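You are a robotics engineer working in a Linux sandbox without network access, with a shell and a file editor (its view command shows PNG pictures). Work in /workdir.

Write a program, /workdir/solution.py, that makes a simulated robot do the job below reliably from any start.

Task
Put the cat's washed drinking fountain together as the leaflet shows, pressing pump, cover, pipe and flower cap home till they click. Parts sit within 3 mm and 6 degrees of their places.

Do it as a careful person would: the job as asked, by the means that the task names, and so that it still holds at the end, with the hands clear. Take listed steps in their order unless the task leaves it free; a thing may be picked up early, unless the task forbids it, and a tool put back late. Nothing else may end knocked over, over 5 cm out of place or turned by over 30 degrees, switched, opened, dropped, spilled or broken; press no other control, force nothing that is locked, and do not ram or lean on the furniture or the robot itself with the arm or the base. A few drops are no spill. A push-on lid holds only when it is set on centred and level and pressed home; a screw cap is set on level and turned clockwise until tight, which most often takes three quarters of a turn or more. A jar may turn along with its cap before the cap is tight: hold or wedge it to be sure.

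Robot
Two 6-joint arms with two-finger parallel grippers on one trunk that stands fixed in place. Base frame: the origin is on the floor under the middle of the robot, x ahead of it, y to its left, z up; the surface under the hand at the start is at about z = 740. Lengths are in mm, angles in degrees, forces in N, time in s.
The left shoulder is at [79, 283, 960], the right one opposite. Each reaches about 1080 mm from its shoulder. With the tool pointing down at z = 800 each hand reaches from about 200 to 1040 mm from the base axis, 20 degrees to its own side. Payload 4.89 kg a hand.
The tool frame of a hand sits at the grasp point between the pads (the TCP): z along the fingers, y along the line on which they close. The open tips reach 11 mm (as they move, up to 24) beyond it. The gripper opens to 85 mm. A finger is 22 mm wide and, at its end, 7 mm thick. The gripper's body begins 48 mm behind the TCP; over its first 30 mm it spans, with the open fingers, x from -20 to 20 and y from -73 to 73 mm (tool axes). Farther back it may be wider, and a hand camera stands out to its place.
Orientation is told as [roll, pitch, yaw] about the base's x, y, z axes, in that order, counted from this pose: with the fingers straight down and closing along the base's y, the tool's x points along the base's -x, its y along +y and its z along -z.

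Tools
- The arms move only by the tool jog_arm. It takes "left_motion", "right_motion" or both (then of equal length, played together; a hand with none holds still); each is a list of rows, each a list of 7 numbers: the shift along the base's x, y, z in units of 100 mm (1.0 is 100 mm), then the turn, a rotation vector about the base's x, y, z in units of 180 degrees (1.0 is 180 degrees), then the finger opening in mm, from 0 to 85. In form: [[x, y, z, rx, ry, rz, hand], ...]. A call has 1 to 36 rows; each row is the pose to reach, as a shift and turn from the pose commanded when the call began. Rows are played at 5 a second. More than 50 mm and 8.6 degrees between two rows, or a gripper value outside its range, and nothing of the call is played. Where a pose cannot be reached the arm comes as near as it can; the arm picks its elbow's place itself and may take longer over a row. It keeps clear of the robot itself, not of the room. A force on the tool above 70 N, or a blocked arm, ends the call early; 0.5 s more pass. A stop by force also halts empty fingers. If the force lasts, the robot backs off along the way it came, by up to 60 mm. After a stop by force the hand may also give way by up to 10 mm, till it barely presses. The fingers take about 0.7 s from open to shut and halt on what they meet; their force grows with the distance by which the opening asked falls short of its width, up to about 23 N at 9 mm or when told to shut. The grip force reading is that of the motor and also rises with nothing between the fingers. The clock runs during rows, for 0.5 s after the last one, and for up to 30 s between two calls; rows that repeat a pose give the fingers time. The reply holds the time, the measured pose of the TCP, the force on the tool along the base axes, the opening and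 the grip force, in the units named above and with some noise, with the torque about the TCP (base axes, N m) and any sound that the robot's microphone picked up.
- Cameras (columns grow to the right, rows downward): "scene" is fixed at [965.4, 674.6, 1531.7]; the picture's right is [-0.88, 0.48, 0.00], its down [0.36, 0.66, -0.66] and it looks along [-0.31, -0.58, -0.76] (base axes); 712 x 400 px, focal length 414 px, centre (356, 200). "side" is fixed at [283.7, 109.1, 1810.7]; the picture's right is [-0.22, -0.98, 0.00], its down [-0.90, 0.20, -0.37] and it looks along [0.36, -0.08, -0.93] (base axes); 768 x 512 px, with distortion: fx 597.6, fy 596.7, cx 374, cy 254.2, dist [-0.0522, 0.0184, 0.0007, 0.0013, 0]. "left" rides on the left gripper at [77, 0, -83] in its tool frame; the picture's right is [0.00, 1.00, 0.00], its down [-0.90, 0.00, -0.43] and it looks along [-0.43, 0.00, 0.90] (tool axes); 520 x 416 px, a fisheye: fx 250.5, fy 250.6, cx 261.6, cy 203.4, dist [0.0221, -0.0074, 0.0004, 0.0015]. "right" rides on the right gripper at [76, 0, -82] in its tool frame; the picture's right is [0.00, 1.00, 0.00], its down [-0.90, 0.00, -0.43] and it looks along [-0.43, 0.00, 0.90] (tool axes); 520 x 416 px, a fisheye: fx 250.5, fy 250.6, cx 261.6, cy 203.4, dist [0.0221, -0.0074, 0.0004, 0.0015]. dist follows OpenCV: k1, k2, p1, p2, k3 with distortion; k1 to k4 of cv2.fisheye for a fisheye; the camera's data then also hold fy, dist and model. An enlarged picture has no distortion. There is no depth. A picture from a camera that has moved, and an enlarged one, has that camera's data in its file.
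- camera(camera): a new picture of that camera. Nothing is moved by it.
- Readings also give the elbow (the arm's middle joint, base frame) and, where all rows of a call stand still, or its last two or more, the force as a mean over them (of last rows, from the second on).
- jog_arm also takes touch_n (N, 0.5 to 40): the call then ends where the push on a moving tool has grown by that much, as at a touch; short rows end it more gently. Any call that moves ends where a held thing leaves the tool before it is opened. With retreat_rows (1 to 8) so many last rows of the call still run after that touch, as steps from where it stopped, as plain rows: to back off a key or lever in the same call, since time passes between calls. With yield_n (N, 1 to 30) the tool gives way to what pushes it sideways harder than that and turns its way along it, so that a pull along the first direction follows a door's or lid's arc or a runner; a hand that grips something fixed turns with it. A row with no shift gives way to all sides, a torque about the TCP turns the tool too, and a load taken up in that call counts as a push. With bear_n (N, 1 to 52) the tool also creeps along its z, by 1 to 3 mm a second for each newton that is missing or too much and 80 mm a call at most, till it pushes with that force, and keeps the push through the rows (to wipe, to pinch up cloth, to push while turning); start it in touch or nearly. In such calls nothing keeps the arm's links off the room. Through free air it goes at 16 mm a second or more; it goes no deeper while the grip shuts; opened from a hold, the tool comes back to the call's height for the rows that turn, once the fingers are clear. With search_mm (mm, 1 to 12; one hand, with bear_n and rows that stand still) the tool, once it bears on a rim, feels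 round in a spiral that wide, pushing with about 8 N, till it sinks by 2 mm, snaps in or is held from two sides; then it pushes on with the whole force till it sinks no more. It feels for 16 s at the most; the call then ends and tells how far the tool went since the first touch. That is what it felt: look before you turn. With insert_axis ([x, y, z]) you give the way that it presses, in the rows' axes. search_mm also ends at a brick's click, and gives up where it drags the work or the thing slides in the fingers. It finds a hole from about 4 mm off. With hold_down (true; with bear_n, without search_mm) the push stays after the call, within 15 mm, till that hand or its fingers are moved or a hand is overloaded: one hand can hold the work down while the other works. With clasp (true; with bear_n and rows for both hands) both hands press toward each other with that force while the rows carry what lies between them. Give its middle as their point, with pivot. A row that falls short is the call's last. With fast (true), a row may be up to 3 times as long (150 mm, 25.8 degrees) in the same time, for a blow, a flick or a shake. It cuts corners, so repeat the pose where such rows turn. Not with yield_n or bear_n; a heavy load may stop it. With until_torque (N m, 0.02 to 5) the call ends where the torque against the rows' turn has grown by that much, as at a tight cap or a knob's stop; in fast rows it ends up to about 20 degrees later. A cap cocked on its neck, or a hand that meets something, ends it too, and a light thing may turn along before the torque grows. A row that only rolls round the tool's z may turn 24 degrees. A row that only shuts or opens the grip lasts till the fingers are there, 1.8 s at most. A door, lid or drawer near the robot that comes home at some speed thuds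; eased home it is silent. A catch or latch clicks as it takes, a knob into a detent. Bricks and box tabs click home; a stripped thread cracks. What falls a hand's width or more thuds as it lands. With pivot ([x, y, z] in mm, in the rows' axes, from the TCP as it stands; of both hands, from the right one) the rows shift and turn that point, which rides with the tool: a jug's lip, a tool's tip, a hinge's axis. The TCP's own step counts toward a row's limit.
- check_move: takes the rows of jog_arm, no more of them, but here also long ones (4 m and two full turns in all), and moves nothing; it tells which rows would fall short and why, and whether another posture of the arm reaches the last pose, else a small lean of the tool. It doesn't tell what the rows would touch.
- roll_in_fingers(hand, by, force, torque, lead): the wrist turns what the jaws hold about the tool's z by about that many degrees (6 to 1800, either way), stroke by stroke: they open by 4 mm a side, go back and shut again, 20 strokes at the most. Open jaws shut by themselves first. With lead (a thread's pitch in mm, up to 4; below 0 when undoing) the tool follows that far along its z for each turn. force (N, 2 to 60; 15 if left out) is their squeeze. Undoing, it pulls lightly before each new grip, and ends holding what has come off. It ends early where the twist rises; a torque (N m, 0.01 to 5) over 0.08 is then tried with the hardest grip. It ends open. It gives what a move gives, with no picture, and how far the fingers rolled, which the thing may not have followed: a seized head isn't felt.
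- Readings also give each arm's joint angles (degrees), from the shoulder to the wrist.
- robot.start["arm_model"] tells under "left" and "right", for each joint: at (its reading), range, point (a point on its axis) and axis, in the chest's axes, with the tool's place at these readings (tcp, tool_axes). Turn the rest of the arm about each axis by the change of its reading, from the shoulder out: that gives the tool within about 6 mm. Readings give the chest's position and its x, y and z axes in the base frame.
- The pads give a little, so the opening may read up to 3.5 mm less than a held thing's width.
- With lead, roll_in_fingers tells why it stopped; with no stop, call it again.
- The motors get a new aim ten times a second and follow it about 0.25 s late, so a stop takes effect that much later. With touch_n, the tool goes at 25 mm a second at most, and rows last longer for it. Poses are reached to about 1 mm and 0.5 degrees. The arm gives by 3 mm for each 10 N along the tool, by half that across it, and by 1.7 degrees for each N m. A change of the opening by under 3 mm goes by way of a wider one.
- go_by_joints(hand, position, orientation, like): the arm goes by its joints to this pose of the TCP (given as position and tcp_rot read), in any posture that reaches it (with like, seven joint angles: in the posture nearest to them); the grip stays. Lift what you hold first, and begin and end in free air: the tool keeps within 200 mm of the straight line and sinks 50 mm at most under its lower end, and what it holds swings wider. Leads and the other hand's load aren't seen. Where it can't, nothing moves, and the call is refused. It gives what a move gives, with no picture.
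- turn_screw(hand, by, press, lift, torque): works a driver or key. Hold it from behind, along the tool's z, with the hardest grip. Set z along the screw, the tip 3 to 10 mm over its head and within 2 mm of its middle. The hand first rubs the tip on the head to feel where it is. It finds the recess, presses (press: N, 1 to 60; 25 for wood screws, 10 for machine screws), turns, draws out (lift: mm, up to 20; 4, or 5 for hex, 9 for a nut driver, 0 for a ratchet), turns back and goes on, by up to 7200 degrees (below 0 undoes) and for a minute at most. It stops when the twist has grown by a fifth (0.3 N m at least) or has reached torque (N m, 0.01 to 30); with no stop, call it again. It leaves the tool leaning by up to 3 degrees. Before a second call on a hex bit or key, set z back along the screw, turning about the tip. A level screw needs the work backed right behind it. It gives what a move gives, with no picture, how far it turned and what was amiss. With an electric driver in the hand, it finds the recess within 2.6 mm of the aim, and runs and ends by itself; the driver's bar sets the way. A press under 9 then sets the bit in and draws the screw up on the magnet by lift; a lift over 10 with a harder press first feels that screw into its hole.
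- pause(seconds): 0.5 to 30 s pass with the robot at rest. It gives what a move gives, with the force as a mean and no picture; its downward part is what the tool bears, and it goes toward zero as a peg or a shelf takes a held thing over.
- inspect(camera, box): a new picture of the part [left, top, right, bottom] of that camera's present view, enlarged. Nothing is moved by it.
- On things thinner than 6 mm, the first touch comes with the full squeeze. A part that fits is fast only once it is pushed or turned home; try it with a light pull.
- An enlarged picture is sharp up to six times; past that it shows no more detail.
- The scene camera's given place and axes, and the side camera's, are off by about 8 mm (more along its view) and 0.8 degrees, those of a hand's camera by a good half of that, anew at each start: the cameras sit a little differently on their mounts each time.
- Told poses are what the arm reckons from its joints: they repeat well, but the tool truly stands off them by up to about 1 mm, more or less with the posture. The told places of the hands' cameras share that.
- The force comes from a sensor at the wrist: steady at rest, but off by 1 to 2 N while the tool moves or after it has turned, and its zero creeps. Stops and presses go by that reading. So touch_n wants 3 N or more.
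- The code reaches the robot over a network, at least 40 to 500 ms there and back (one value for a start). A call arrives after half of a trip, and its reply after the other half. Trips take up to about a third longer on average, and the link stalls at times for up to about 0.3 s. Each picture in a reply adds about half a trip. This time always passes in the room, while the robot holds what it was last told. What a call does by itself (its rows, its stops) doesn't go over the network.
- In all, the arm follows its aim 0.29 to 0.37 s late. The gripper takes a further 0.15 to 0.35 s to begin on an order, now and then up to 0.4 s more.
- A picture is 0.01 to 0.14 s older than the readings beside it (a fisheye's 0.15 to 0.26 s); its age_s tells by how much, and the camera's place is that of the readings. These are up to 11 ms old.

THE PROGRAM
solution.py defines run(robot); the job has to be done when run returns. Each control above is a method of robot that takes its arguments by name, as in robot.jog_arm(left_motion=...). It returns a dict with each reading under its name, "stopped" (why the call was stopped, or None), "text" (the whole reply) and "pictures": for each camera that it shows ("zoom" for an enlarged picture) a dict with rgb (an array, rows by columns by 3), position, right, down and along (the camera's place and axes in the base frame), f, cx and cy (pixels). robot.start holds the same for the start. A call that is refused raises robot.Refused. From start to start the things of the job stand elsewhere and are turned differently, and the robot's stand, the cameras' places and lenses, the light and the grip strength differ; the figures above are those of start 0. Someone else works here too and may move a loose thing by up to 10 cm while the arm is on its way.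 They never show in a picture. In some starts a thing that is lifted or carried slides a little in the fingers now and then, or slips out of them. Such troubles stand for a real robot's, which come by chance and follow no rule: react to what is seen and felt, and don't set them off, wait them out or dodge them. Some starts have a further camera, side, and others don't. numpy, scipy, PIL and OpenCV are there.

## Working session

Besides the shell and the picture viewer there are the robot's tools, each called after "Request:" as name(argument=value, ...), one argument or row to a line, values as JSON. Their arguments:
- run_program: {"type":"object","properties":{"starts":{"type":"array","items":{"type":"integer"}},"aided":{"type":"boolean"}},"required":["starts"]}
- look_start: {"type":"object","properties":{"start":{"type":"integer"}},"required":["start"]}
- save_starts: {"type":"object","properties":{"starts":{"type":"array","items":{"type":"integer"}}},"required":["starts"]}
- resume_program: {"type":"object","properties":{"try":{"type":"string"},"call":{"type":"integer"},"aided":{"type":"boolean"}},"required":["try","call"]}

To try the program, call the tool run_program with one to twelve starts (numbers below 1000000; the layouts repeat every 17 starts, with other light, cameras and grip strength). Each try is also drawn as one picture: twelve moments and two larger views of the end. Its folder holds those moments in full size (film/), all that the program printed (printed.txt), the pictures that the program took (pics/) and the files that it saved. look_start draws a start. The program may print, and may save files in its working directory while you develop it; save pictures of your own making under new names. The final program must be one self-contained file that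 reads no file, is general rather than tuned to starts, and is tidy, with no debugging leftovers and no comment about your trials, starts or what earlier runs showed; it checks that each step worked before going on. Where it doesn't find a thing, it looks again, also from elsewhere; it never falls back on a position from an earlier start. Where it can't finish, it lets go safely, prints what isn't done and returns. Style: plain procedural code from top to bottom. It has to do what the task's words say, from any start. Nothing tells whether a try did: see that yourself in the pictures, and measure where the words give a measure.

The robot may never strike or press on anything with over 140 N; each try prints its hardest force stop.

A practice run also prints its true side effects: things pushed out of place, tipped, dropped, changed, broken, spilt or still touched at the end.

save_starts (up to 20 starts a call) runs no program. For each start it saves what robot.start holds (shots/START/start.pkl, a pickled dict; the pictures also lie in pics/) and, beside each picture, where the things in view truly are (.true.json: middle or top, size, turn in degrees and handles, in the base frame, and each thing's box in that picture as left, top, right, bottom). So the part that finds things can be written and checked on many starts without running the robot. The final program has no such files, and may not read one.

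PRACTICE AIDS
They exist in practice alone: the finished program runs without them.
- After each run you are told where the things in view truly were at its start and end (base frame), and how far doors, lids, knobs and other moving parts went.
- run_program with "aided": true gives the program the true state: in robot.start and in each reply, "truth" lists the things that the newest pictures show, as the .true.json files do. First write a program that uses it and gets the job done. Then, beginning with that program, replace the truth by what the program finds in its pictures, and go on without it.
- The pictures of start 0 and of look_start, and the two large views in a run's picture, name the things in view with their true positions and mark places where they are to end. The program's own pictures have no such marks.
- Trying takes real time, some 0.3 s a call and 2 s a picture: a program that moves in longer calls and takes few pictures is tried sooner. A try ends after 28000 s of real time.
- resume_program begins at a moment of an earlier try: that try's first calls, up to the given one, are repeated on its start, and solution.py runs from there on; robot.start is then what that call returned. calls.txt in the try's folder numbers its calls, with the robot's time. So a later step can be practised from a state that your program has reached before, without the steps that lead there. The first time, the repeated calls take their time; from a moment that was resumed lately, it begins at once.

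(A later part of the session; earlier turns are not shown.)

```bash
cd /workdir; cut -c1-210 runs/008_start0/log.txt | head -190
```

```text
[9 18s] calibrated right [ -1.92  -1.79 -11.07] [ 0.   -0.04  0.03] [683.49 -55.   751.93] 0.63
[30 49s] calibrated left [-1.11 -2.8   7.88] [ 0.27  0.26 -0.06] [683.74 -56.49 753.55] 0.6
[35 52s] found lid 0.72 [ 540. -202.  766.] 0
[35 52s] found tray 0.66 [858.  93. 764.] 0
[35 52s] found ring 0.85 [ 399. -277.  760.] 1
[35 52s] found collar 0.83 [914. 278. 757.] 17
[35 52s] found cap 0.77 [618. 129. 760.] 0
[35 52s] found pipe 0.77 [ 397. -119.  794.] 0
[35 52s] found pod 0.71 [ 325. -158.  760.] 1
[35 52s] found sleeve 0.65 [439. -43. 767.] 1
[35 52s] found pod 0.65 [840. 390. 748.] 1
[35 52s] found pod 0.62 [677. 251. 756.] 20
[35 52s] found cover 0.58 [536. 101. 763.] 35
[35 52s] found motor 0.57 [712. 161. 767.] 1
[35 52s] found impeller 0.41 [651. 183. 767.] 3
[35 52s] checkpoint survey
[35 52s]   truth fountain bowl [684.0, -55.0, 788.0] [752.0, 824.0] tilt 0 yaw -135.0 bowl [684.0, -55.0, 788.0]
[35 52s] plan motor left 8.8 lean (np.float64(-15.001418849969571), array([-0.95,  0.26,  0.  ])) set (np.float64(-30.141491361715744), array([-0.,  0.,  0.])) 53.9
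[37 73s] loose motor 0.83 [711.6  160.72 753.37] 0.0
[39 75s] loose motor 0.84 [712.05 160.83 752.86] 0.0
[41 80s]    jog {'touch_n': 6} F [0.0, -0.3, -0.1] w 54.4 z 783.3 {}
[42 82s] gripped motor 39.7 23.1 miss [ 0.37 -0.33  0.1 ]
[45 86s] held motor 0.86 [ 0.57 -0.49 30.98] moved [ 0.2  -0.64  0.55] [-0.03 -0.11 -0.  ]
[47 89s] sight bowl 0.52 [0.3  0.34 0.02] [684.03 -56.15 753.58]
[49 92s] held motor 0.85 [ 0.52 -0.56 31.05] moved [-0.05 -0.06  0.07] [ 0.05 -0.01  0.  ]
[50 94s] settle [0.04 0.05 0.  ] [-0.23 -0.02  0.  ]
[50 94s] above motor [-0.05  0.08  6.57]
[51 97s]    jog {'touch_n': 5} F [-1.6, -1.7, 2.4] w 39.7 z 789.7 {'heard': 'snap'}
[51 97s] down motor False -0.93 [-0.56 -0.35]
[55 104s] placed motor 0.88 [-0.65  0.09  0.04] 0.2
[55 104s] checkpoint motor
[55 104s]   truth pump motor [684.0, -54.0, 771.0] [758.0, 784.0] tilt 0 yaw -98.0 bowl [684.0, -54.0, 788.0]
[55 104s] plan impeller left 17.6 lean (np.float64(-3.7520222389129065), array([-0.1, -2.8,  0. ])) set (np.float64(-30.141491361715726), array([-0.,  0.,  0.])) 35.9
[57 107s] loose impeller 0.69 [650.18 182.17 755.2 ] 0.0
[59 109s] loose impeller 0.64 [649.71 182.26 755.19] 0.0
[61 114s]    jog {'touch_n': 6} F [0.2, -0.2, 0.1] w 35.5 z 797.4 {}
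[62 116s] gripped impeller 22.1 23.0 miss [-0.23 -0.07 -0.32]
[65 120s] held impeller 0.59 [-1.19 -0.22 44.12] moved [-1.05 -0.34  1.91] [-0.71  1.82 -0.  ]
[67 123s] sight bowl 0.56 [-0.32 -0.19 -0.21] [683.71 -56.34 753.36]
[67 123s] mate motor 0.69 [-0.32  0.25 -0.07] [ 0.11  0.26 -0.  ]
[69 125s] held impeller 0.61 [-0.8  -0.18 43.39] moved [ 0.4   0.04 -0.74] [ 0.1  -0.36  0.  ]
[70 128s] settle [-0.52 -0.16 -0.  ] [-0.04 -0.07 -0.  ]
[71 130s] settle [0.78 0.34 0.  ] [-0.04 -0.07 -0.  ]
[72 132s] settle [-0.32 -0.56  0.  ] [-0.04 -0.07 -0.  ]
[72 132s] above impeller [ 0.26  0.59 18.59]
[73 134s]    jog {'touch_n': 5} F [0.1, -0.5, -1.0] w 22.1 z 825.8 {'stopped': 'stopped in row 8 (left hand): the force on the tool changed by as much'}
[73 134s] down impeller True 13.1 [-0.18  0.13]
[77 140s] placed impeller 0.7 [-0.28 -0.42 -0.16] 0.4
[77 140s] checkpoint impeller
[77 140s]   truth pump impeller [684.0, -55.0, 779.0] [766.0, 792.0] tilt 0 yaw 52.0 bowl [684.0, -54.0, 788.0]
[77 140s] plan cover left 21.9 lean (np.float64(-29.814615537662426), array([-24.64, -24.8 ,   0.  ])) set (np.float64(-30.160295653741333), array([-0.,  0.,  0.])) 53.7
[79 144s] loose cover 0.8 [540.42  96.47 753.58] 35.0
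[81 147s] loose cover 0.77 [541.44  95.39 752.39] 34.7
[83 152s]    jog {'touch_n': 6} F [-0.2, -0.3, -0.2] w 54.1 z 773.9 {}
[84 154s] gripped cover 39.7 22.4 miss [0.01 0.36 0.61]
[87 158s] held cover 0.74 [ 1.11 -0.48 26.  ] moved [ 0.95 -0.18 -0.2 ] [ 0.01 -0.58 -0.  ]
[89 161s] sight bowl 0.53 [-0.1   0.08 -0.06] [683.62 -56.26 753.3 ]
[89 161s] mate motor 0.52 [-0.29  0.26 -0.03] [ 0.24  0.45 -0.  ]
[91 164s] held cover 0.81 [ 1.05 -0.53 26.01] moved [-0.06 -0.05  0.01] [ 0.02 -0.15 -0.  ]
[92 166s] settle [-0.16  0.52 -0.  ] [ 0.02 -0.04  0.  ]
[93 168s] settle [-0.16  0.02  0.  ] [ 0.02 -0.04  0.  ]
[93 168s] above cover [ 0.14 -0.02 15.9 ]
[94 172s]    jog {'touch_n': 5} F [0.2, -0.4, 1.1] w 39.7 z 807.5 {'stopped': 'stopped in row 13 (left hand): the force on the tool changed by as muc', 'heard': 'snap'}
[94 172s] down cover True 0.2 [-0.16  0.18]
[98 178s] placed cover 0.86 [0.02 0.32 1.2 ] 0.1
[98 178s] checkpoint cover
[98 178s]   truth pump cover [684.0, -54.0, 794.0] [780.0, 807.0] tilt 0 yaw 144.0 bowl [684.0, -54.0, 788.0]
[98 178s] plan sleeve left 0.4 lean (np.float64(-45.00020654764993), array([-0.53,  0.11,  0.  ])) set (np.float64(-30.141491361715737), array([-0.,  0.,  0.])) 72.7
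[100 181s] loose sleeve 0.88 [439.77 -43.79 753.81] 0.0
[102 184s] loose sleeve 0.83 [439.97 -44.24 752.74] 0.0
[104 189s]    jog {'touch_n': 6} F [-0.3, 0.1, -0.8] w 73.3 z 782.0 {}
[105 191s] gripped sleeve 58.9 22.0 miss [0.15 0.12 0.4 ]
[108 195s] held sleeve 0.82 [ 0.71 -0.47 29.51] moved [ 0.75 -0.24  0.25] [ 0.27 -0.18 -0.  ]
[110 198s] sight bowl 0.52 [0.2  0.43 0.38] [683.82 -55.83 753.68]
[110 198s] mate cover 0.59 [ 0.48 -0.37  0.03] [ 0.1   0.05 -0.  ]
[112 201s] held sleeve 0.84 [ 0.71 -0.51 29.51] moved [ 0.   -0.04 -0.  ] [0.01 0.01 0.  ]
[113 203s] settle [0.07 0.   0.  ] [0.12 0.05 0.  ]
[113 203s] above sleeve [-0.05 -0.07 36.91]
[114 206s]    jog {'touch_n': 5} F [-0.1, 0.1, -0.9] w 58.9 z 824.2 {'stopped': 'stopped in row 8 (left hand): the force on the tool changed by as much'}
[114 206s] down sleeve True 31.01 [ 0.45 -0.27]
[118 211s] placed sleeve 0.82 [ 0.22 -0.21 -0.2 ] 0.1
[118 211s] checkpoint sleeve
[118 211s]   truth foam sleeve [684.0, -54.0, 777.0] [762.0, 792.0] tilt 0 yaw -85.0 bowl [684.0, -54.0, 788.0]
[118 211s] plan pipe left 0.2 lean (np.float64(-45.00056463671265), array([ 0.09, -0.04,  0.  ])) set (np.float64(-30.141491361715737), array([-0.,  0.,  0.])) 32
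[120 215s] loose pipe 0.7 [ 397.77 -120.17  753.42] 0.1
[122 217s] loose pipe 0.72 [ 397.55 -120.29  753.01] 0.1
[124 222s]    jog {'touch_n': 6} F [-0.2, -0.1, 0.3] w 32.3 z 829.2 {}
[125 224s] gripped pipe 17.3 22.5 miss [0.09 0.1  0.09]
[128 228s] held pipe 0.59 [ 0.09 -0.33 76.53] moved [0.2  0.23 0.34] [-0.46 -0.66 -0.  ]
[130 231s] sight bowl 0.61 [ 0.05  0.01 -0.12] [683.87 -55.81 753.56]
[130 231s] mate cover 0.64 [-0.01 -0.01 -0.02] [ 0.05  0.06 -0.  ]
[132 234s] held pipe 0.53 [ 0.17 -0.41 76.34] moved [ 0.07 -0.08 -0.19] [ 0.02 -0.09  0.  ]
[133 236s] settle [ 0.01  0.32 -0.  ] [ 0.17 -0.08 -0.  ]
[133 236s] above pipe [-0.12 -0.54 14.32]
[134 239s]    jog {'touch_n': 5} F [0.1, 0.3, -0.5] w 17.3 z 882.9 {'stopped': 'stopped in row 9 (left hand): the force on the tool changed by as much'}
[134 239s] down pipe True 9.02 [-0.12 -0.44]
[135 243s]    jog {'touch_n': 10} F [-0.9, 0.6, 7.0] w 17.3 z 873.9 {'heard': 'snap, pop'}
[135 243s] press pipe 10 0.01
[139 249s] placed pipe 0.62 [ 0.14 -0.28 -0.34] 0.2
[139 249s] checkpoint pipe
[139 249s]   truth riser pipe [684.0, -54.0, 838.0] [796.0, 880.0] tilt 0 yaw -120.0 bowl [684.0, -54.0, 788.0]
[139 249s] plan tray left 14.9 lean (np.float64(-6.616039993190436), array([-0.08, -0.08,  0.  ])) set (np.float64(-60.14149136171576), array([-0.,  0.,  0.])) 41.9
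[141 252s] loose tray 0.75 [858.27  92.59 753.75] 0.0
[143 255s] loose tray 0.67 [858.62  92.84 753.38] 0.0
[145 259s]    jog {'touch_n': 6} F [-0.4, -0.4, 0.0] w 42.2 z 786.7 {}
[146 262s] gripped tray 28.2 22.8 miss [-0.41  0.06 -0.41]
[149 265s] held tray 0.66 [-0.03 -0.42 33.8 ] moved [ 0.19 -0.25  0.48] [-0.14 -0.08  0.  ]
[151 269s] sight bowl 0.57 [ 0.02 -0.59 -0.34] [683.89 -56.41 753.22]
[151 269s] mate pipe 0.69 [-0.04 -0.06  0.05] [ 0.11 -0.13  0.  ]
[153 272s] held tray 0.71 [-0.07 -0.35 33.86] moved [-0.04  0.07  0.06] [ 0.17 -0.02 -0.  ]
[154 274s] settle [-0.27  0.11  0.  ] [-0.06 -0.06  0.07]
[154 274s] above tray [ 0.24 -0.08 80.93]
[155 281s]    jog {'touch_n': 5} F [-0.2, 0.2, -0.4] w 28.2 z 838.7 {'stopped': 'stopped in row 28 (left hand): the force on the tool changed by as muc'}
[155 281s] down tray True 1.63 [ 0.39 -0.55]
[159 287s] placed tray 0.29 [-0.96  2.39  7.72] 1.6
[159 287s] checkpoint tray
[159 287s]   truth filter tray [685.0, -55.0, 813.0] [804.0, 823.0] tilt 0 yaw 105.0 bowl [684.0, -54.0, 788.0]
[159 287s] plan pod left 17.1 lean (np.float64(-60.00027265228836), array([ 0.52, -1.08,  0.  ])) set (np.float64(-30.141491361715737), array([-0.,  0.,  0.])) 59.8
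[161 291s] loose pod 0.58 [ 324.79 -158.44  754.08] 0.0
[163 294s] loose pod 0.69 [ 325.05 -158.65  753.21] 0.0
[165 298s]    jog {'touch_n': 6} F [0.0, 0.1, 0.4] w 60.2 z 781.1 {}
[166 300s] gripped pod 46.1 22.8 miss [-0.33 -0.07  0.15]
[169 304s] held pod 0.7 [ 0.41 -0.5  28.59] moved [ 0.62 -0.46  0.7 ] [-0.11  0.03  0.  ]
[171 308s] sight bowl 0.65 [-0.15  0.48 -0.01] [683.74 -55.92 753.2 ]
[171 308s] mate tray 0.55 [ 1.11 -0.95  0.55] [ 0.82 -0.53  0.  ]
[173 311s] held pod 0.53 [ 0.38 -0.55 28.64] moved [-0.04 -0.05  0.05] [ 0.11 -0.03 -0.  ]
[174 313s] settle [-0.3   0.15 -0.  ] [-0.07  0.1   0.  ]
[174 313s] above pod [ 0.35 -0.11 10.26]
[175 316s]    jog {'touch_n': 5} F [-0.6, 0.0, 0.3] w 46.1 z 836.5 {'stopped': 'stopped in row 12 (left hand): the force on the tool changed by as muc'}
[175 316s] down pod True 1.66 [ 0.25 -0.21]
[179 322s] placed pod 0.6 [ 0.45 -0.07  2.02] 0.5
[179 322s] checkpoint pod
[179 322s]   truth carbon filter pod [677.0, 252.0, 755.0] [739.0, 770.0] tilt 20 yaw 39.0 bowl [684.0, -54.0, 788.0]
[179 322s]   truth carbon filter pod [839.0, 392.0, 747.0] [740.0, 755.0] tilt 0 yaw -130.0 bowl [684.0, -54.0, 788.0]
[179 322s]   truth carbon filter pod [718.0, -88.0, 814.0] [807.0, 822.0] tilt 0 yaw 173.0 bowl [684.0, -54.0, 788.0]
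[179 322s] plan pod left 25.0 lean (np.float64(29.999030539480078), array([ 4.72, -8.15,  0.  ])) set (np.float64(-15.141491361715735), array([-2.09, -7.72,  0.  ])) 59.8
[181 327s] loose pod 0.55 [839.62 390.1  741.91] 0.0
[183 330s] loose pod 0.73 [840.1  390.18 741.48] 0.1
[185 334s]    jog {'touch_n': 6} F [0.2, 0.1, -0.4] w 60.5 z 770.8 {}
[186 337s] gripped pod 46.1 22.6 miss [0.75 0.4  0.16]
[189 340s] held pod 0.7 [ 4.4  -0.51 29.76] moved [-0.31 -0.59  0.81] [ 0.22 -0.05 -0.03]
[191 345s] sight bowl 0.7 [-0.14  0.14  0.42] [683.61 -55.78 753.62]
[191 345s] mate tray 0.56 [-0.05 -0.11  0.37] [ 0.75 -0.33  0.  ]
[193 348s] held pod 0.77 [ 4.4  -0.5  29.78] moved [-0.    0.01  0.02] [-0.07 -0.02  0.01]
[194 350s] settle [0.41 0.19 0.  ] [-0.23 -0.03  0.  ]
[195 352s] settle [ 0.11 -0.21  0.  ] [-0.2   0.07  0.  ]
[195 352s] above pod [-0.07  0.32  9.67]
[196 356s]    jog {'touch_n': 5} F [0.1, -0.2, 0.8] w 46.1 z 838.1 {'stopped': 'stopped in row 12 (left hand): the force on the tool changed by as muc'}
[196 356s] down pod True 1.38 [0.35 0.11]
[200 361s] placed pod 0.67 [0.13 0.11 1.74] 0.3
[200 361s] checkpoint pod
[200 361s]   truth carbon filter pod [677.0, 252.0, 755.0] [739.0, 770.0] tilt 20 yaw 39.0 bowl [684.0, -54.0, 788.0]
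[200 361s]   truth carbon filter pod [641.0, -67.0, 814.0] [807.0, 822.0] tilt 0 yaw -175.0 bowl [684.0, -54.0, 788.0]
[200 361s]   truth carbon filter pod [718.0, -88.0, 814.0] [807.0, 822.0] tilt 0 yaw 173.0 bowl [684.0, -54.0, 788.0]
[200 361s] plan pod left 31.9 lean (np.float64(-46.52729621265956), array([-2.94, -2.79,  0.  ])) set (np.float64(73.77300688390328), array([-15.36,   4.47,   0.  ])) 59.8
[202 367s] loose pod 0.57 [679.97 248.77 750.24] 26.2
[204 369s] loose pod 0.68 [679.28 248.82 748.34] 20.2
[206 374s]    jog {'touch_n': 6} F [-0.2, -0.1, -0.3] w 60.5 z 776.9 {}
[207 376s] gripped pod 45.4 22.7 miss [ 0.48 -0.07 -0.1 ]
[210 380s] held pod 0.64 [-6.67 -0.36 29.25] moved [ 0.36 -0.19  0.07] [-0.47 -0.08 -0.13]
[212 385s] sight bowl 0.72 [-0.07  0.24 -0.67] [683.53 -55.54 752.95]
[212 385s] mate tray 0.32 [-3.82 -1.02  0.04] [ 0.36 -0.45  0.  ]
[214 388s] held pod 0.65 [-6.63 -0.3  29.21] moved [ 0.03  0.06 -0.04] [0.04 0.17 0.01]
[215 391s] settle [ 0.26  0.29 -0.  ] [-0.13 -0.03  0.07]
[215 391s] above pod [-0.28 -0.22 10.13]
[216 393s]    jog {'touch_n': 5} F [-0.4, 0.1, 0.5] w 45.4 z 842.4 {'stopped': 'stopped in row 8 (left hand): the force on the tool changed by as much'}
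[216 393s] down pod True 6.53 [-0.28 -0.02]
[220 399s] placed pod 0.66 [-1.52 -0.12  5.14] 7.3
[220 399s] checkpoint pod
[220 399s]   truth carbon filter pod [694.0, -12.0, 817.0] [806.0, 829.0] tilt 8 yaw 158.0 bowl [684.0, -54.0, 788.0]
[220 399s]   truth carbon filter pod [641.0, -67.0, 814.0] [807.0, 822.0] tilt 0 yaw -175.0 bowl [684.0, -54.0, 788.0]
[220 399s]   truth carbon filter pod [718.0, -88.0, 814.0] [807.0, 822.0] tilt 0 yaw 173.0 bowl [684.0, -54.0, 788.0]
[220 399s] plan lid left 4.1 lean (np.float64(-45.010417094289195), array([-0.04,  0.05,  0.  ])) set (np.float64(-30.141491361715737), array([-0.,  0.,  0.])) 43.9
[222 405s] loose lid 0.83 [ 540.38 -203.35  754.02] 0.0
[224 407s] loose lid 0.69 [ 540.56 -203.6   753.55] 0.0
[226 412s]    jog {'touch_n': 6} F [0.3, 0.1, 0.1] w 44.5 z 788.6 {}
[227 414s] gripped lid 28.8 22.5 miss [0.35 0.5  0.59]
[230 418s] held lid 0.64 [ 0.63 -0.37 35.43] moved [0.74 0.02 0.37] [ 0.01 -0.1   0.  ]
[232 422s] sight bowl 0.59 [-0.04 -0.01  0.11] [683.49 -55.55 753.06]
[232 422s] mate pipe 0.41 [ 0.79 -0.35 -0.01] [ 0.01 -0.15  0.  ]
[234 425s] held lid 0.6 [ 0.57 -0.35 35.44] moved [-0.05  0.02  0.01] [-0.03  0.05 -0.  ]
[235 427s] settle [ 0.04 -0.1   0.  ] [ 0.1   0.23 -0.44]
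[235 427s] above lid [ 0.1   0.03 63.81]
[236 433s]    jog {'touch_n': 5} F [-0.2, 0.6, 0.2] w 28.8 z 856.9 {'stopped': 'stopped in row 24 (left hand): the force on the tool changed by as muc'}
[236 433s] down lid True 1.41 [ 0.43 -0.61]
[240 439s] placed lid 0.85 [ 0.4  -0.23  1.88] 1.5
[240 439s] checkpoint lid
[240 439s]   truth fountain lid [685.0, -55.0, 833.0] [817.0, 849.0] tilt 2 yaw -119.0 bowl [684.0, -54.0, 788.0]
[240 439s] plan collar left 22.8 lean (np.float64(16.517361741929424), array([-7.84, -3.39,  0.  ])) set (np.float64(-64.17240721091997), array([-14.4 ,  -6.97,   0.  ])) 40
[242 443s] loose collar 0.84 [911.36 276.35 753.05] 17.4
```

```bash
cd /workdir; cut -c1-210 runs/009_start15/log.txt; cat runs/009_start15/printed.txt | head -40; ls runs/008_start0 | head -100 | tr '\n' ' '; grep -n -i -B3 -A12 "pop" runs/008_start15/log.txt | cut -c1-200
```

```text
-6 [647.2, -89.7, 881.2] [-0.8, -0.8, 0.2] [0.04, -0.19, 0.01] None  [('motor', 758.0), ('cover', 780.0), ('pipe', 804.0), ('bowl', 752.0)]
-4 [647.5, -89.7, 877.5] [-1.0, -0.1, -0.1] [0.0, -0.16, 0.0] None  [('motor', 758.0), ('cover', 780.0), ('pipe', 800.0), ('bowl', 752.0)]
-0.7 [647.5, -89.7, 876.4] [-0.7, 0.0, 0.5] [0.0, -0.12, 0.0] None  [('motor', 758.0), ('cover', 780.0), ('pipe', 799.0), ('bowl', 752.0)]
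-0.7 [647.6, -90.0, 875.2] [-0.9, -0.6, 0.5] [0.06, -0.14, -0.01] None  [('motor', 758.0), ('cover', 780.0), ('pipe', 798.0), ('bowl', 752.0)]
-0.7 [647.7, -90.0, 875.3] [-0.8, -0.2, 0.1] [0.01, -0.12, -0.01] None  [('motor', 758.0), ('cover', 780.0), ('pipe', 798.0), ('bowl', 752.0)]
-0.7 [647.6, -90.0, 874.6] [-0.7, -0.4, 0.5] [0.04, -0.12, -0.01] None  [('motor', 758.0), ('cover', 780.0), ('pipe', 797.0), ('bowl', 752.0)]
-0.7 [647.6, -90.0, 874.3] [-1.1, -0.5, 2.4] [0.06, -0.18, -0.02] None  [('motor', 758.0), ('cover', 780.0), ('pipe', 797.0), ('bowl', 752.0)]
-0.7 [647.6, -90.0, 874.3] [-1.2, -0.3, 2.7] [0.03, -0.19, -0.02] None  [('motor', 758.0), ('cover', 780.0), ('pipe', 797.0), ('bowl', 752.0)]
-0.7 [647.3, -90.1, 873.3] [-0.9, -0.5, 3.0] [0.05, -0.2, -0.02] snap  [('motor', 758.0), ('cover', 780.0), ('pipe', 796.0), ('bowl', 752.0)]
-0.7 [647.3, -90.1, 873.3] [-1.4, -0.3, 4.6] [0.08, -0.2, -0.03] None  [('motor', 758.0), ('cover', 780.0), ('pipe', 796.0), ('bowl', 752.0)]
-0.7 [647.3, -90.1, 873.3] [-1.2, -0.1, 5.0] [0.04, -0.17, -0.03] None  [('motor', 758.0), ('cover', 780.0), ('pipe', 796.0), ('bowl', 752.0)]
1.0 [647.3, -90.1, 873.3] [-1.6, -0.2, 4.6] [0.05, -0.22, -0.03] None  [('motor', 758.0), ('cover', 780.0), ('pipe', 796.0), ('bowl', 752.0)]
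1.0 [647.3, -90.1, 873.3] [-0.8, -0.3, 2.7] [0.05, -0.16, -0.03] None  [('motor', 758.0), ('cover', 780.0), ('pipe', 796.0), ('bowl', 752.0)]
1.0 [647.3, -90.1, 873.3] [-0.9, -0.5, 0.3] [0.05, -0.2, -0.03] None  [('motor', 758.0), ('cover', 780.0), ('pipe', 796.0), ('bowl', 752.0)]
1.0 [647.3, -90.1, 873.4] [-0.5, -0.6, -2.6] [0.05, -0.14, -0.04] None  [('motor', 758.0), ('cover', 780.0), ('pipe', 796.0), ('bowl', 752.0)]
1.0 [647.4, -90.1, 873.4] [-0.8, -0.4, -5.9] [0.03, -0.15, -0.04] None  [('motor', 758.0), ('cover', 780.0), ('pipe', 796.0), ('bowl', 752.0)]
1.0 [647.6, -89.1, 876.6] [-0.9, -0.3, -0.4] [0.03, -0.14, 0.0] pop  [('motor', 758.0), ('cover', 783.0), ('pipe', 800.0), ('bowl', 752.0)]
1.0 [647.4, -89.2, 877.5] [-0.9, 0.0, -0.5] [-0.02, -0.14, -0.02] None  [('motor', 758.0), ('cover', 784.0), ('pipe', 800.0), ('bowl', 752.0)]
1.0 [647.3, -89.4, 878.9] [-1.2, 0.0, -0.7] [0.0, -0.18, -0.02] None  [('motor', 758.0), ('cover', 786.0), ('pipe', 802.0), ('bowl', 752.0)]
1.0 [647.4, -89.5, 879.8] [-0.4, -0.1, -0.5] [0.0, -0.1, -0.01] None  [('motor', 758.0), ('cover', 787.0), ('pipe', 803.0), ('bowl', 752.0)]
1.0 [647.4, -89.2, 881.0] [-0.9, -0.3, -0.2] [0.03, -0.17, -0.02] None  [('motor', 758.0), ('cover', 788.0), ('pipe', 804.0), ('bowl', 752.0)]
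[('motor', 758.0), ('cover', 788.0), ('pipe', 804.0), ('bowl', 752.0)]
10 [647.7, -89.7, 891.1] [-0.8, -0.3, -0.7] [0.03, -0.12, -0.03] None  [('motor', 758.0), ('cover', 798.0), ('pipe', 814.0), ('bowl', 752.0)]
[('motor', 758.0), ('cover', 798.0), ('pipe', 814.0), ('bowl', 752.0)]
calls.txt ck_118_sleeve.pkl ck_139_pipe.pkl ck_159_tray.pkl ck_179_pod.pkl ck_200_pod.pkl ck_220_pod.pkl ck_240_lid.pkl ck_260_collar.pkl ck_280_ring.pkl ck_301_cap.pkl ck_35_survey.pkl ck_55_motor.pkl ck_77_impeller.pkl ck_98_cover.pkl film film.png log.txt pics printed.txt s000.pkl s000_survey.jpg s001.pkl s001_survey.jpg s002.pkl s002_survey.jpg s003.pkl s003_survey.jpg s004.pkl s004_survey.jpg s005.pkl s005_survey.jpg s006.pkl s006_survey.jpg s007.pkl s007_survey.jpg s008.pkl s008_survey.jpg s009.pkl s009_survey.jpg s010.pkl s010_survey.jpg s011.pkl s011_survey.jpg s012.pkl s012_loose.jpg s013.pkl s013_loose.jpg s014.pkl s014_held.jpg s015.pkl s015_sight.jpg s016.pkl s016_held.jpg s017.pkl s017_placed.jpg s018.pkl s018_loose.jpg s019.pkl s019_loose.jpg s020.pkl s020_held.jpg s021.pkl s021_sight.jpg s022.pkl s022_held.jpg s023.pkl s023_placed.jpg s024.pkl s024_loose.jpg s025.pkl s025_loose.jpg s026.pkl s026_held.jpg s027.pkl s027_sight.jpg s028.pkl s028_held.jpg s029.pkl s029_placed.jpg s030.pkl s030_loose.jpg s031.pkl s031_loose.jpg s032.pkl s032_held.jpg s033.pkl s033_sight.jpg s034.pkl s034_held.jpg s035.pkl s035_placed.jpg s036.pkl s036_loose.jpg s037.pkl s037_loose.jpg s038.pkl s038_held.jpg s039.pkl s039_sight.jpg 95-[135 247s] settle [-0.1  0.7  0. ] [-0.06 -0.03 -0.  ]
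96-[136 249s] settle [ 0.  -0.4  0. ] [-0.06 -0.03 -0.  ]
97-[136 249s] above pipe [-0.04  0.48 13.96]
98:[137 253s]    jog {'touch_n': 5} F [-0.6, 0.1, 4.3] w 17.3 z 873.2 {'heard': 'snap, pop'}
99-[137 253s] down pipe False 0.06 [-0.14  0.38]
100-[141 259s] placed pipe 0.61 [-0.29  0.13  0.45] 0.2
101-[141 259s] checkpoint pipe
102-[141 259s]   truth riser pipe [648.0, -90.0, 838.0] [796.0, 880.0] tilt 0 yaw -120.0 bowl [648.0, -90.0, 788.0]
103-[141 259s] plan tray left 10.4 lean (np.float64(-22.763343527088768), array([-0.1 , -0.09,  0.  ])) set (np.float64(-15.056461619170703), array([-0.,  0.,  0.])) 41.9
104-[143 262s] loose tray 0.81 [803.84  39.9  752.88] 0.0
105-[145 265s] loose tray 0.7 [803.79  40.12 752.24] 0.0
106-[147 269s]    jog {'touch_n': 6} F [0.4, -0.1, -0.4] w 42.5 z 785.8 {}
107-[148 272s] gripped tray 26.6 25.5 miss [-0.08 -0.12 -0.37]
108-[151 276s] held tray 0.72 [-0.37  0.7  33.56] moved [-0.43  0.59 -0.  ] [ 0.02 -0.07  0.  ]
109-[153 278s] sight bowl 0.56 [0.3  0.31 0.2 ] [647.66 -89.04 752.6 ]
110-[153 278s] mate pipe 0.74 [-0.14  0.19  0.02] [-0.07 -0.09  0.  ]
```

View /workdir/start0/pics/000_side.png

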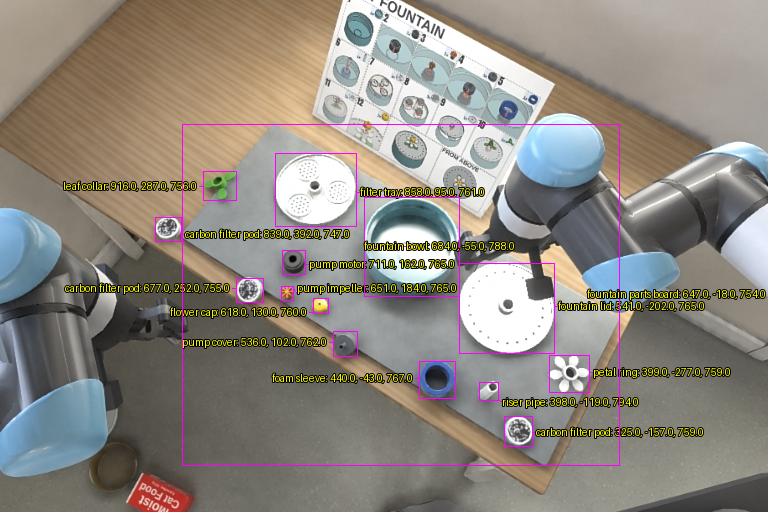

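```bash
cd /workdir; sed -n 130,142p runs/008_start15/calls.txt | cut -c1-200; cat > solution.py <<'EOF'
import numpy as np
def run(robot):
    st = {'w': 0}
    def show(tag, r):
        T = [(t['name'].split()[-1], t['foot_top_z'][0]) for t in r.get('truth', []) if t['name'].split()[-1] in ('motor', 'cover', 'pipe')]
        print(tag, r['left_position'], r['left_force'], r['left_gripper_width'], r.get('heard'), bool(r['stopped']), T)
    def go(zs, w, **k):
        r = robot.jog_arm(left_motion=[[0, 0, z / 100, 0, 0, 0, w] for z in zs], **k)
        show(zs[-1], r); return r
    show('start', robot.start)
    go([0, 0, 0], 0)
    for i in range(3): go([-1, -1, -1], 0)
    for i in range(8): go([1.2, 1.2, 1.2], 0)
    print('down again')
    for i in range(12):
        r = go([-1, -1, -1], 0)
        if r['left_force'][2] > 7: break
    for i in range(8):
        r = go([1, 1, 1], 0)
        if r['left_force'][2] < -3: break
EOF
```

```text
130 238.8 s inspect
131 242.1 s jog_arm
132 242.3 s inspect
133 244.6 s jog_arm
134 244.8 s inspect
135 247.1 s jog_arm
136 249.1 s jog_arm
137 252.6 s jog_arm
138 255.2 s jog_arm
139 256.9 s jog_arm
140 259.1 s jog_arm
141 259.3 s inspect
142 262.2 s jog_arm
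```

Request:
resume_program(
  try="008_start15",
  call=137,
  aided=true,
)

```text
start 15: the program ran to its end; ended at 295 s after 29 calls; force stops 0; side effects: fountain riser is still touched; picture: runs/010_start15/film.png
truly, at the start (base frame, mm): pump impeller middle [542.0, 85.0, 765.0], turned -172.0 degrees; foam sleeve middle [395.0, -76.0, 767.0], turned 27.0 degrees; filter tray middle [805.0, 39.0, 761.0], turned -143.0 degrees; carbon filter pod middle [845.0, 324.0, 747.0], turned -100.0 degrees; carbon filter pod middle [471.0, 52.0, 754.0], turned 131.0 degrees; carbon filter pod middle [250.0, -231.0, 759.0], turned 53.0 degrees; fountain lid middle [506.0, -237.0, 765.0], turned -135.0 degrees; leaf collar middle [781.0, 242.0, 759.0], turned 150.0 degrees; petal ring middle [400.0, -371.0, 759.0], turned 178.0 degrees; pump motor middle [694.0, 123.0, 765.0], turned -135.0 degrees; pump cover middle [501.0, -18.0, 765.0], turned -138.0 degrees; riser pipe middle [362.0, -154.0, 794.0], turned -135.0 degrees; flower cap middle [592.0, 66.0, 760.0], turned 26.0 degrees; fountain bowl middle [648.0, -90.0, 788.0], turned -135.0 degrees; fountain parts board middle [612.0, -53.0, 754.0], turned -135.0 degrees; cat fountain leaflet middle [885.0, -184.0, 873.0], turned -135.0 degrees
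truly, at the end (base frame, mm): foam sleeve middle [648.0, -90.0, 777.0], turned 38.0 degrees; filter tray middle [805.0, 39.0, 761.0], turned -143.0 degrees; carbon filter pod middle [845.0, 324.0, 747.0], turned -100.0 degrees; carbon filter pod middle [471.0, 53.0, 754.0], turned 131.0 degrees; carbon filter pod middle [250.0, -231.0, 759.0], turned 53.0 degrees; fountain lid middle [506.0, -237.0, 765.0], turned -135.0 degrees; leaf collar middle [781.0, 242.0, 759.0], turned 150.0 degrees; petal ring middle [400.0, -371.0, 759.0], turned 178.0 degrees; pump cover middle [648.0, -90.0, 797.0], turned -79.0 degrees; riser pipe middle [648.0, -90.0, 842.0], turned -120.0 degrees; flower cap middle [592.0, 66.0, 760.0], turned 26.0 degrees; fountain bowl middle [648.0, -90.0, 788.0], turned -135.0 degrees; fountain parts board middle [612.0, -53.0, 754.0], turned -135.0 degrees; cat fountain leaflet middle [885.0, -184.0, 873.0], turned -135.0 degrees
('cover', 780.0), ('pipe', 796.0)]
-1 [647.6, -90.0, 873.1] [-1.4, 1.4, 9.4] 17.3 None False [('cover', 780.0), ('pipe', 796.0)]
1.2 [647.5, -89.7, 873.0] [-0.4, -1.0, 7.5] 17.3 None False [('cover', 780.0), ('pipe', 796.0)]
1.2 [647.6, -89.9, 873.1] [-0.9, 0.5, 6.0] 17.3 None False [('cover', 780.0), ('pipe', 796.0)]
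1.2 [647.6, -89.9, 873.1] [0.0, -0.3, 2.3] 17.3 None False [('cover', 780.0), ('pipe', 796.0)]
1.2 [647.6, -89.9, 873.1] [-0.3, -0.3, 0.1] 17.3 None False [('cover', 780.0), ('pipe', 796.0)]
1.2 [647.6, -89.4, 874.4] [0.8, -1.5, -0.5] 17.3 None False [('cover', 781.0), ('pipe', 797.0)]
1.2 [647.5, -89.4, 875.6] [0.1, -0.7, -1.5] 17.3 None False [('cover', 782.0), ('pipe', 798.0)]
1.2 [647.4, -89.5, 876.3] [-0.1, -0.9, -1.0] 17.3 None False [('cover', 783.0), ('pipe', 799.0)]
1.2 [647.6, -89.6, 877.2] [0.2, -0.1, -1.2] 17.3 None False [('cover', 784.0), ('pipe', 800.0)]
down again
-1 [647.6, -89.6, 877.2] [0.1, -0.3, -1.1] 17.3 None False [('cover', 784.0), ('pipe', 800.0)]
-1 [647.4, -89.7, 875.3] [-0.3, -0.3, -0.7] 17.3 None False [('cover', 782.0), ('pipe', 798.0)]
-1 [647.4, -89.7, 874.5] [-0.1, -0.2, -0.3] 17.3 None False [('cover', 781.0), ('pipe', 797.0)]
-1 [647.4, -89.8, 874.2] [0.3, 0.1, 1.5] 17.3 None False [('cover', 781.0), ('pipe', 797.0)]
-1 [647.4, -89.8, 874.1] [0.2, 0.0, 2.4] 17.3 None False [('cover', 781.0), ('pipe', 797.0)]
-1 [647.6, -89.8, 873.0] [-0.3, 0.2, 2.9] 17.3 None False [('cover', 780.0), ('pipe', 796.0)]
-1 [647.6, -89.7, 873.0] [-0.2, 0.4, 4.3] 17.3 None False [('cover', 780.0), ('pipe', 796.0)]
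-1 [647.6, -89.8, 873.0] [-0.6, 0.6, 6.2] 17.3 None False [('cover', 780.0), ('pipe', 796.0)]
-1 [647.7, -89.8, 873.0] [-0.7, 0.8, 8.3] 17.3 None False [('cover', 780.0), ('pipe', 796.0)]
1 [647.7, -89.8, 873.0] [-1.0, 0.9, 8.0] 17.3 None False [('cover', 780.0), ('pipe', 796.0)]
1 [647.7, -89.9, 873.0] [-0.7, 0.8, 6.0] 17.3 None False [('cover', 780.0), ('pipe', 796.0)]
1 [647.8, -89.9, 873.0] [-0.3, 0.3, 4.1] 17.3 None False [('cover', 780.0), ('pipe', 796.0)]
1 [647.8, -89.9, 873.0] [0.1, 0.2, 2.3] 17.3 None False [('cover', 780.0), ('pipe', 796.0)]
1 [647.8, -90.0, 873.0] [0.3, 0.1, 0.0] 17.3 None False [('cover', 780.0), ('pipe', 796.0)]
1 [647.5, -90.0, 874.8] [-0.1, -0.2, -1.2] 17.3 None False [('cover', 781.0), ('pipe', 798.0)]
1 [647.4, -89.9, 875.5] [0.3, 0.2, -1.3] 17.3 None False [('cover', 782.0), ('pipe', 799.0)]
1 [647.4, -90.1, 876.4] [0.1, 0.5, -1.6] 17.3 None False [('cover', 783.0), ('pipe', 799.0)]
```

```bash
cd /workdir; head -5 runs/010_start15/printed.txt; grep -n "jog\|down\|press" runs/008_start0/log.txt | tail -14 | cut -c1-200;  cat > solution.py <<'EOF'
import numpy as np
def run(robot):
    def show(tag, r):
        T = [t['foot_top_z'][0] for t in r.get('truth', []) if t['name'].split()[-1] in ('motor', 'cover', 'pipe')]
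        print(tag, r['left_position'], r['left_force'], r['left_moment'], r.get('heard'), bool(r['stopped']), T)
    def go(zs, w, **k):
        r = robot.jog_arm(left_motion=[[0, 0, z / 100, 0, 0, 0, w] for z in zs], **k)
        show(zs[-1], r); return r
    def pull():
        for i in range(12):
            r = go([1.5, 1.5, 1.5], 0)
            if r['left_force'][2] < -2.5 or r['left_position'][2] > 875.5: break
    def push(f):
        for i in range(22):
            r = go([-1.5, -1.5, -1.5], 0)
            if r['left_force'][2] > f or r.get('heard'): break
    push(25); pull()
    go([3, 6, 9, 9], 0); go([-3, -6, -7, -7], 0)
    push(12); pull()
EOF
```

```text
start [647.4, -89.9, 873.1] [-0.6, 0.1, 4.3] 17.3 snap, pop False [('cover', 780.0), ('pipe', 796.0)]
0 [647.5, -89.9, 873.1] [-1.0, 0.3, 4.1] 17.3 None False [('cover', 780.0), ('pipe', 796.0)]
-1 [647.5, -89.9, 873.1] [-1.2, 0.3, 5.8] 17.3 None False [('cover', 780.0), ('pipe', 796.0)]
-1 [647.5, -89.9, 873.1] [-1.0, 0.6, 7.6] 17.3 None False [('cover', 780.0), ('pipe', 796.0)]
-1 [647.6, -90.0, 873.1] [-1.4, 1.4, 9.4] 17.3 None False [('cover', 780.0), ('pipe', 796.0)]
176:[226 412s]    jog {'touch_n': 6} F [0.3, 0.1, 0.1] w 44.5 z 788.6 {}
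184:[236 433s]    jog {'touch_n': 5} F [-0.2, 0.6, 0.2] w 28.8 z 856.9 {'stopped': 'stopped in row 24 (left hand): the force on the tool changed by as muc'}
185:[236 433s] down lid True 1.41 [ 0.43 -0.61]
192:[246 450s]    jog {'touch_n': 6} F [-0.2, -0.1, 0.2] w 40.3 z 782.4 {}
200:[256 468s]    jog {'touch_n': 5} F [-0.3, 0.1, 0.1] w 25.9 z 909.5 {'stopped': 'stopped in row 9 (left hand): the force on the tool changed by as much'}
201:[256 468s] down collar True 31.78 [ 0.01 -0.59]
208:[266 485s]    jog {'touch_n': 6} F [0.0, 0.0, -0.2] w 40.3 z 781.8 {}
216:[276 503s]    jog {'touch_n': 5} F [-0.1, 0.4, 2.3] w 25.9 z 890.1 {}
217:[276 503s] down ring False -0.61 [ 0.19 -0.16]
224:[286 520s]    jog {'touch_n': 6} F [-0.2, -0.2, -0.4] w 39.7 z 780.0 {}
232:[296 538s]    jog {'touch_n': 5} F [-0.6, 0.1, 0.6] w 25.6 z 900.8 {'stopped': 'stopped in row 12 (left hand): the force on the tool changed by as muc'}
233:[296 538s] down cap True -1.45 [ 0.52 -0.27]
234:[297 540s]    jog {'touch_n': 10} F [-0.1, 0.3, 1.3] w 25.6 z 900.6 {'stopped': 'stopped in row 10 (left hand): the force on the tool changed by as muc', 'heard': 'snap'}
235:[297 540s] press cap 10 -1.65
```

Request:
resume_program(
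  try="008_start15",
  call=137,
  aided=true,
)

```text
start 15: the program ran to its end; ended at 326 s after 50 calls; force stops 0; side effects: fountain riser is still touched; picture: runs/011_start15/film.png
truly, at the start (base frame, mm): pump impeller middle [542.0, 85.0, 765.0], turned -172.0 degrees; foam sleeve middle [395.0, -76.0, 767.0], turned 27.0 degrees; filter tray middle [805.0, 39.0, 761.0], turned -143.0 degrees; carbon filter pod middle [845.0, 324.0, 747.0], turned -100.0 degrees; carbon filter pod middle [471.0, 52.0, 754.0], turned 131.0 degrees; carbon filter pod middle [250.0, -231.0, 759.0], turned 53.0 degrees; fountain lid middle [506.0, -237.0, 765.0], turned -135.0 degrees; leaf collar middle [781.0, 242.0, 759.0], turned 150.0 degrees; petal ring middle [400.0, -371.0, 759.0], turned 178.0 degrees; pump motor middle [694.0, 123.0, 765.0], turned -135.0 degrees; pump cover middle [501.0, -18.0, 765.0], turned -138.0 degrees; riser pipe middle [362.0, -154.0, 794.0], turned -135.0 degrees; flower cap middle [592.0, 66.0, 760.0], turned 26.0 degrees; fountain bowl middle [648.0, -90.0, 788.0], turned -135.0 degrees; fountain parts board middle [612.0, -53.0, 754.0], turned -135.0 degrees; cat fountain leaflet middle [885.0, -184.0, 873.0], turned -135.0 degrees
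truly, at the end (base frame, mm): foam sleeve middle [648.0, -89.0, 777.0], turned 38.0 degrees; filter tray middle [805.0, 39.0, 761.0], turned -143.0 degrees; carbon filter pod middle [845.0, 324.0, 747.0], turned -100.0 degrees; carbon filter pod middle [471.0, 53.0, 754.0], turned 131.0 degrees; carbon filter pod middle [250.0, -231.0, 759.0], turned 53.0 degrees; fountain lid middle [506.0, -237.0, 765.0], turned -135.0 degrees; leaf collar middle [781.0, 242.0, 759.0], turned 150.0 degrees; petal ring middle [400.0, -371.0, 759.0], turned 178.0 degrees; pump cover middle [648.0, -89.0, 804.0], turned -78.0 degrees; riser pipe middle [648.0, -89.0, 849.0], turned -120.0 degrees; flower cap middle [592.0, 66.0, 760.0], turned 26.0 degrees; fountain bowl middle [648.0, -90.0, 788.0], turned -135.0 degrees; fountain parts board middle [612.0, -53.0, 754.0], turned -135.0 degrees; cat fountain leaflet middle [885.0, -184.0, 873.0], turned -135.0 degrees
[-0.08, -0.09, -0.02] None False [780.0, 796.0]
1.5 [648.0, -90.1, 862.5] [0.9, -2.8, 1.4] [-0.11, -0.09, -0.03] None False [780.0, 796.0]
1.5 [648.1, -90.0, 863.0] [0.9, -2.1, -1.2] [-0.06, -0.09, -0.02] None False [781.0, 797.0]
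1.5 [648.2, -89.9, 864.8] [0.7, -1.0, -1.3] [0.06, 0.05, -0.03] None False [782.0, 798.0]
1.5 [647.9, -89.9, 866.7] [0.0, -0.3, -1.6] [0.03, 0.01, -0.02] None False [784.0, 800.0]
9 [647.6, -89.0, 875.6] [-0.1, -0.3, -1.5] [0.02, -0.01, -0.02] None False [793.0, 809.0]
-7 [648.0, -90.0, 868.7] [-0.5, 0.4, -0.9] [-0.07, -0.05, -0.01] None False [786.0, 802.0]
-1.5 [647.9, -90.0, 867.1] [0.0, -0.1, -0.8] [-0.01, 0.01, -0.02] None False [785.0, 801.0]
-1.5 [648.0, -90.0, 865.5] [0.4, -0.6, -0.3] [-0.01, -0.05, -0.01] None False [783.0, 799.0]
-1.5 [648.0, -89.6, 864.8] [0.8, -2.4, 0.1] [-0.04, -0.08, -0.01] None False [782.0, 798.0]
-1.5 [648.0, -89.6, 863.6] [0.7, -1.2, 1.9] [-0.14, -0.09, 0.01] None False [781.0, 797.0]
-1.5 [648.0, -89.9, 862.6] [0.7, -1.0, 2.6] [-0.05, -0.01, 0.01] None False [780.0, 796.0]
-1.5 [648.0, -89.7, 862.6] [0.3, -2.1, 6.1] [-0.04, -0.01, 0.0] None False [780.0, 796.0]
-1.5 [648.1, -89.9, 862.6] [-0.7, -0.9, 8.4] [0.07, 0.0, -0.01] None False [780.0, 796.0]
-1.5 [648.0, -89.7, 862.6] [-0.2, -1.6, 11.6] [0.03, 0.12, -0.01] None False [780.0, 796.0]
-1.5 [648.2, -89.9, 862.5] [-1.6, -0.2, 13.5] [0.11, 0.05, -0.01] None False [780.0, 796.0]
1.5 [648.1, -89.7, 862.6] [-0.8, -1.4, 11.5] [0.03, 0.03, -0.01] None False [780.0, 796.0]
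1.5 [648.1, -89.7, 862.6] [0.2, -1.6, 7.6] [-0.05, 0.05, -0.01] None False [780.0, 796.0]
1.5 [648.2, -89.8, 862.6] [-0.1, -0.7, 6.2] [0.02, 0.03, -0.01] None False [780.0, 796.0]
1.5 [648.1, -89.8, 862.6] [0.5, -1.1, 2.0] [-0.02, -0.05, -0.01] None False [780.0, 796.0]
1.5 [648.1, -89.9, 862.6] [0.5, -0.4, -0.2] [-0.04, -0.03, -0.01] None False [780.0, 796.0]
1.5 [648.0, -89.8, 864.0] [0.2, -0.8, -0.8] [-0.03, -0.04, -0.01] None False [781.0, 798.0]
1.5 [648.2, -90.0, 866.0] [0.3, -0.3, -1.4] [0.04, 0.05, -0.02] None False [783.0, 800.0]
1.5 [647.9, -89.4, 867.5] [0.3, -0.3, -1.5] [0.02, 0.06, -0.01] None False [785.0, 801.0]
1.5 [647.8, -89.3, 868.3] [0.0, -0.5, -1.2] [0.09, 0.0, -0.02] None False [786.0, 802.0]
1.5 [647.8, -89.2, 870.2] [0.0, -0.8, -1.5] [0.12, 0.01, -0.01] None False [788.0, 804.0]
1.5 [647.8, -89.3, 871.0] [0.1, 0.0, -1.3] [-0.01, 0.02, -0.01] None False [789.0, 805.0]
1.5 [647.8, -89.4, 873.1] [-0.1, -0.2, -1.5] [0.01, 0.0, -0.02] None False [791.0, 807.0]
```

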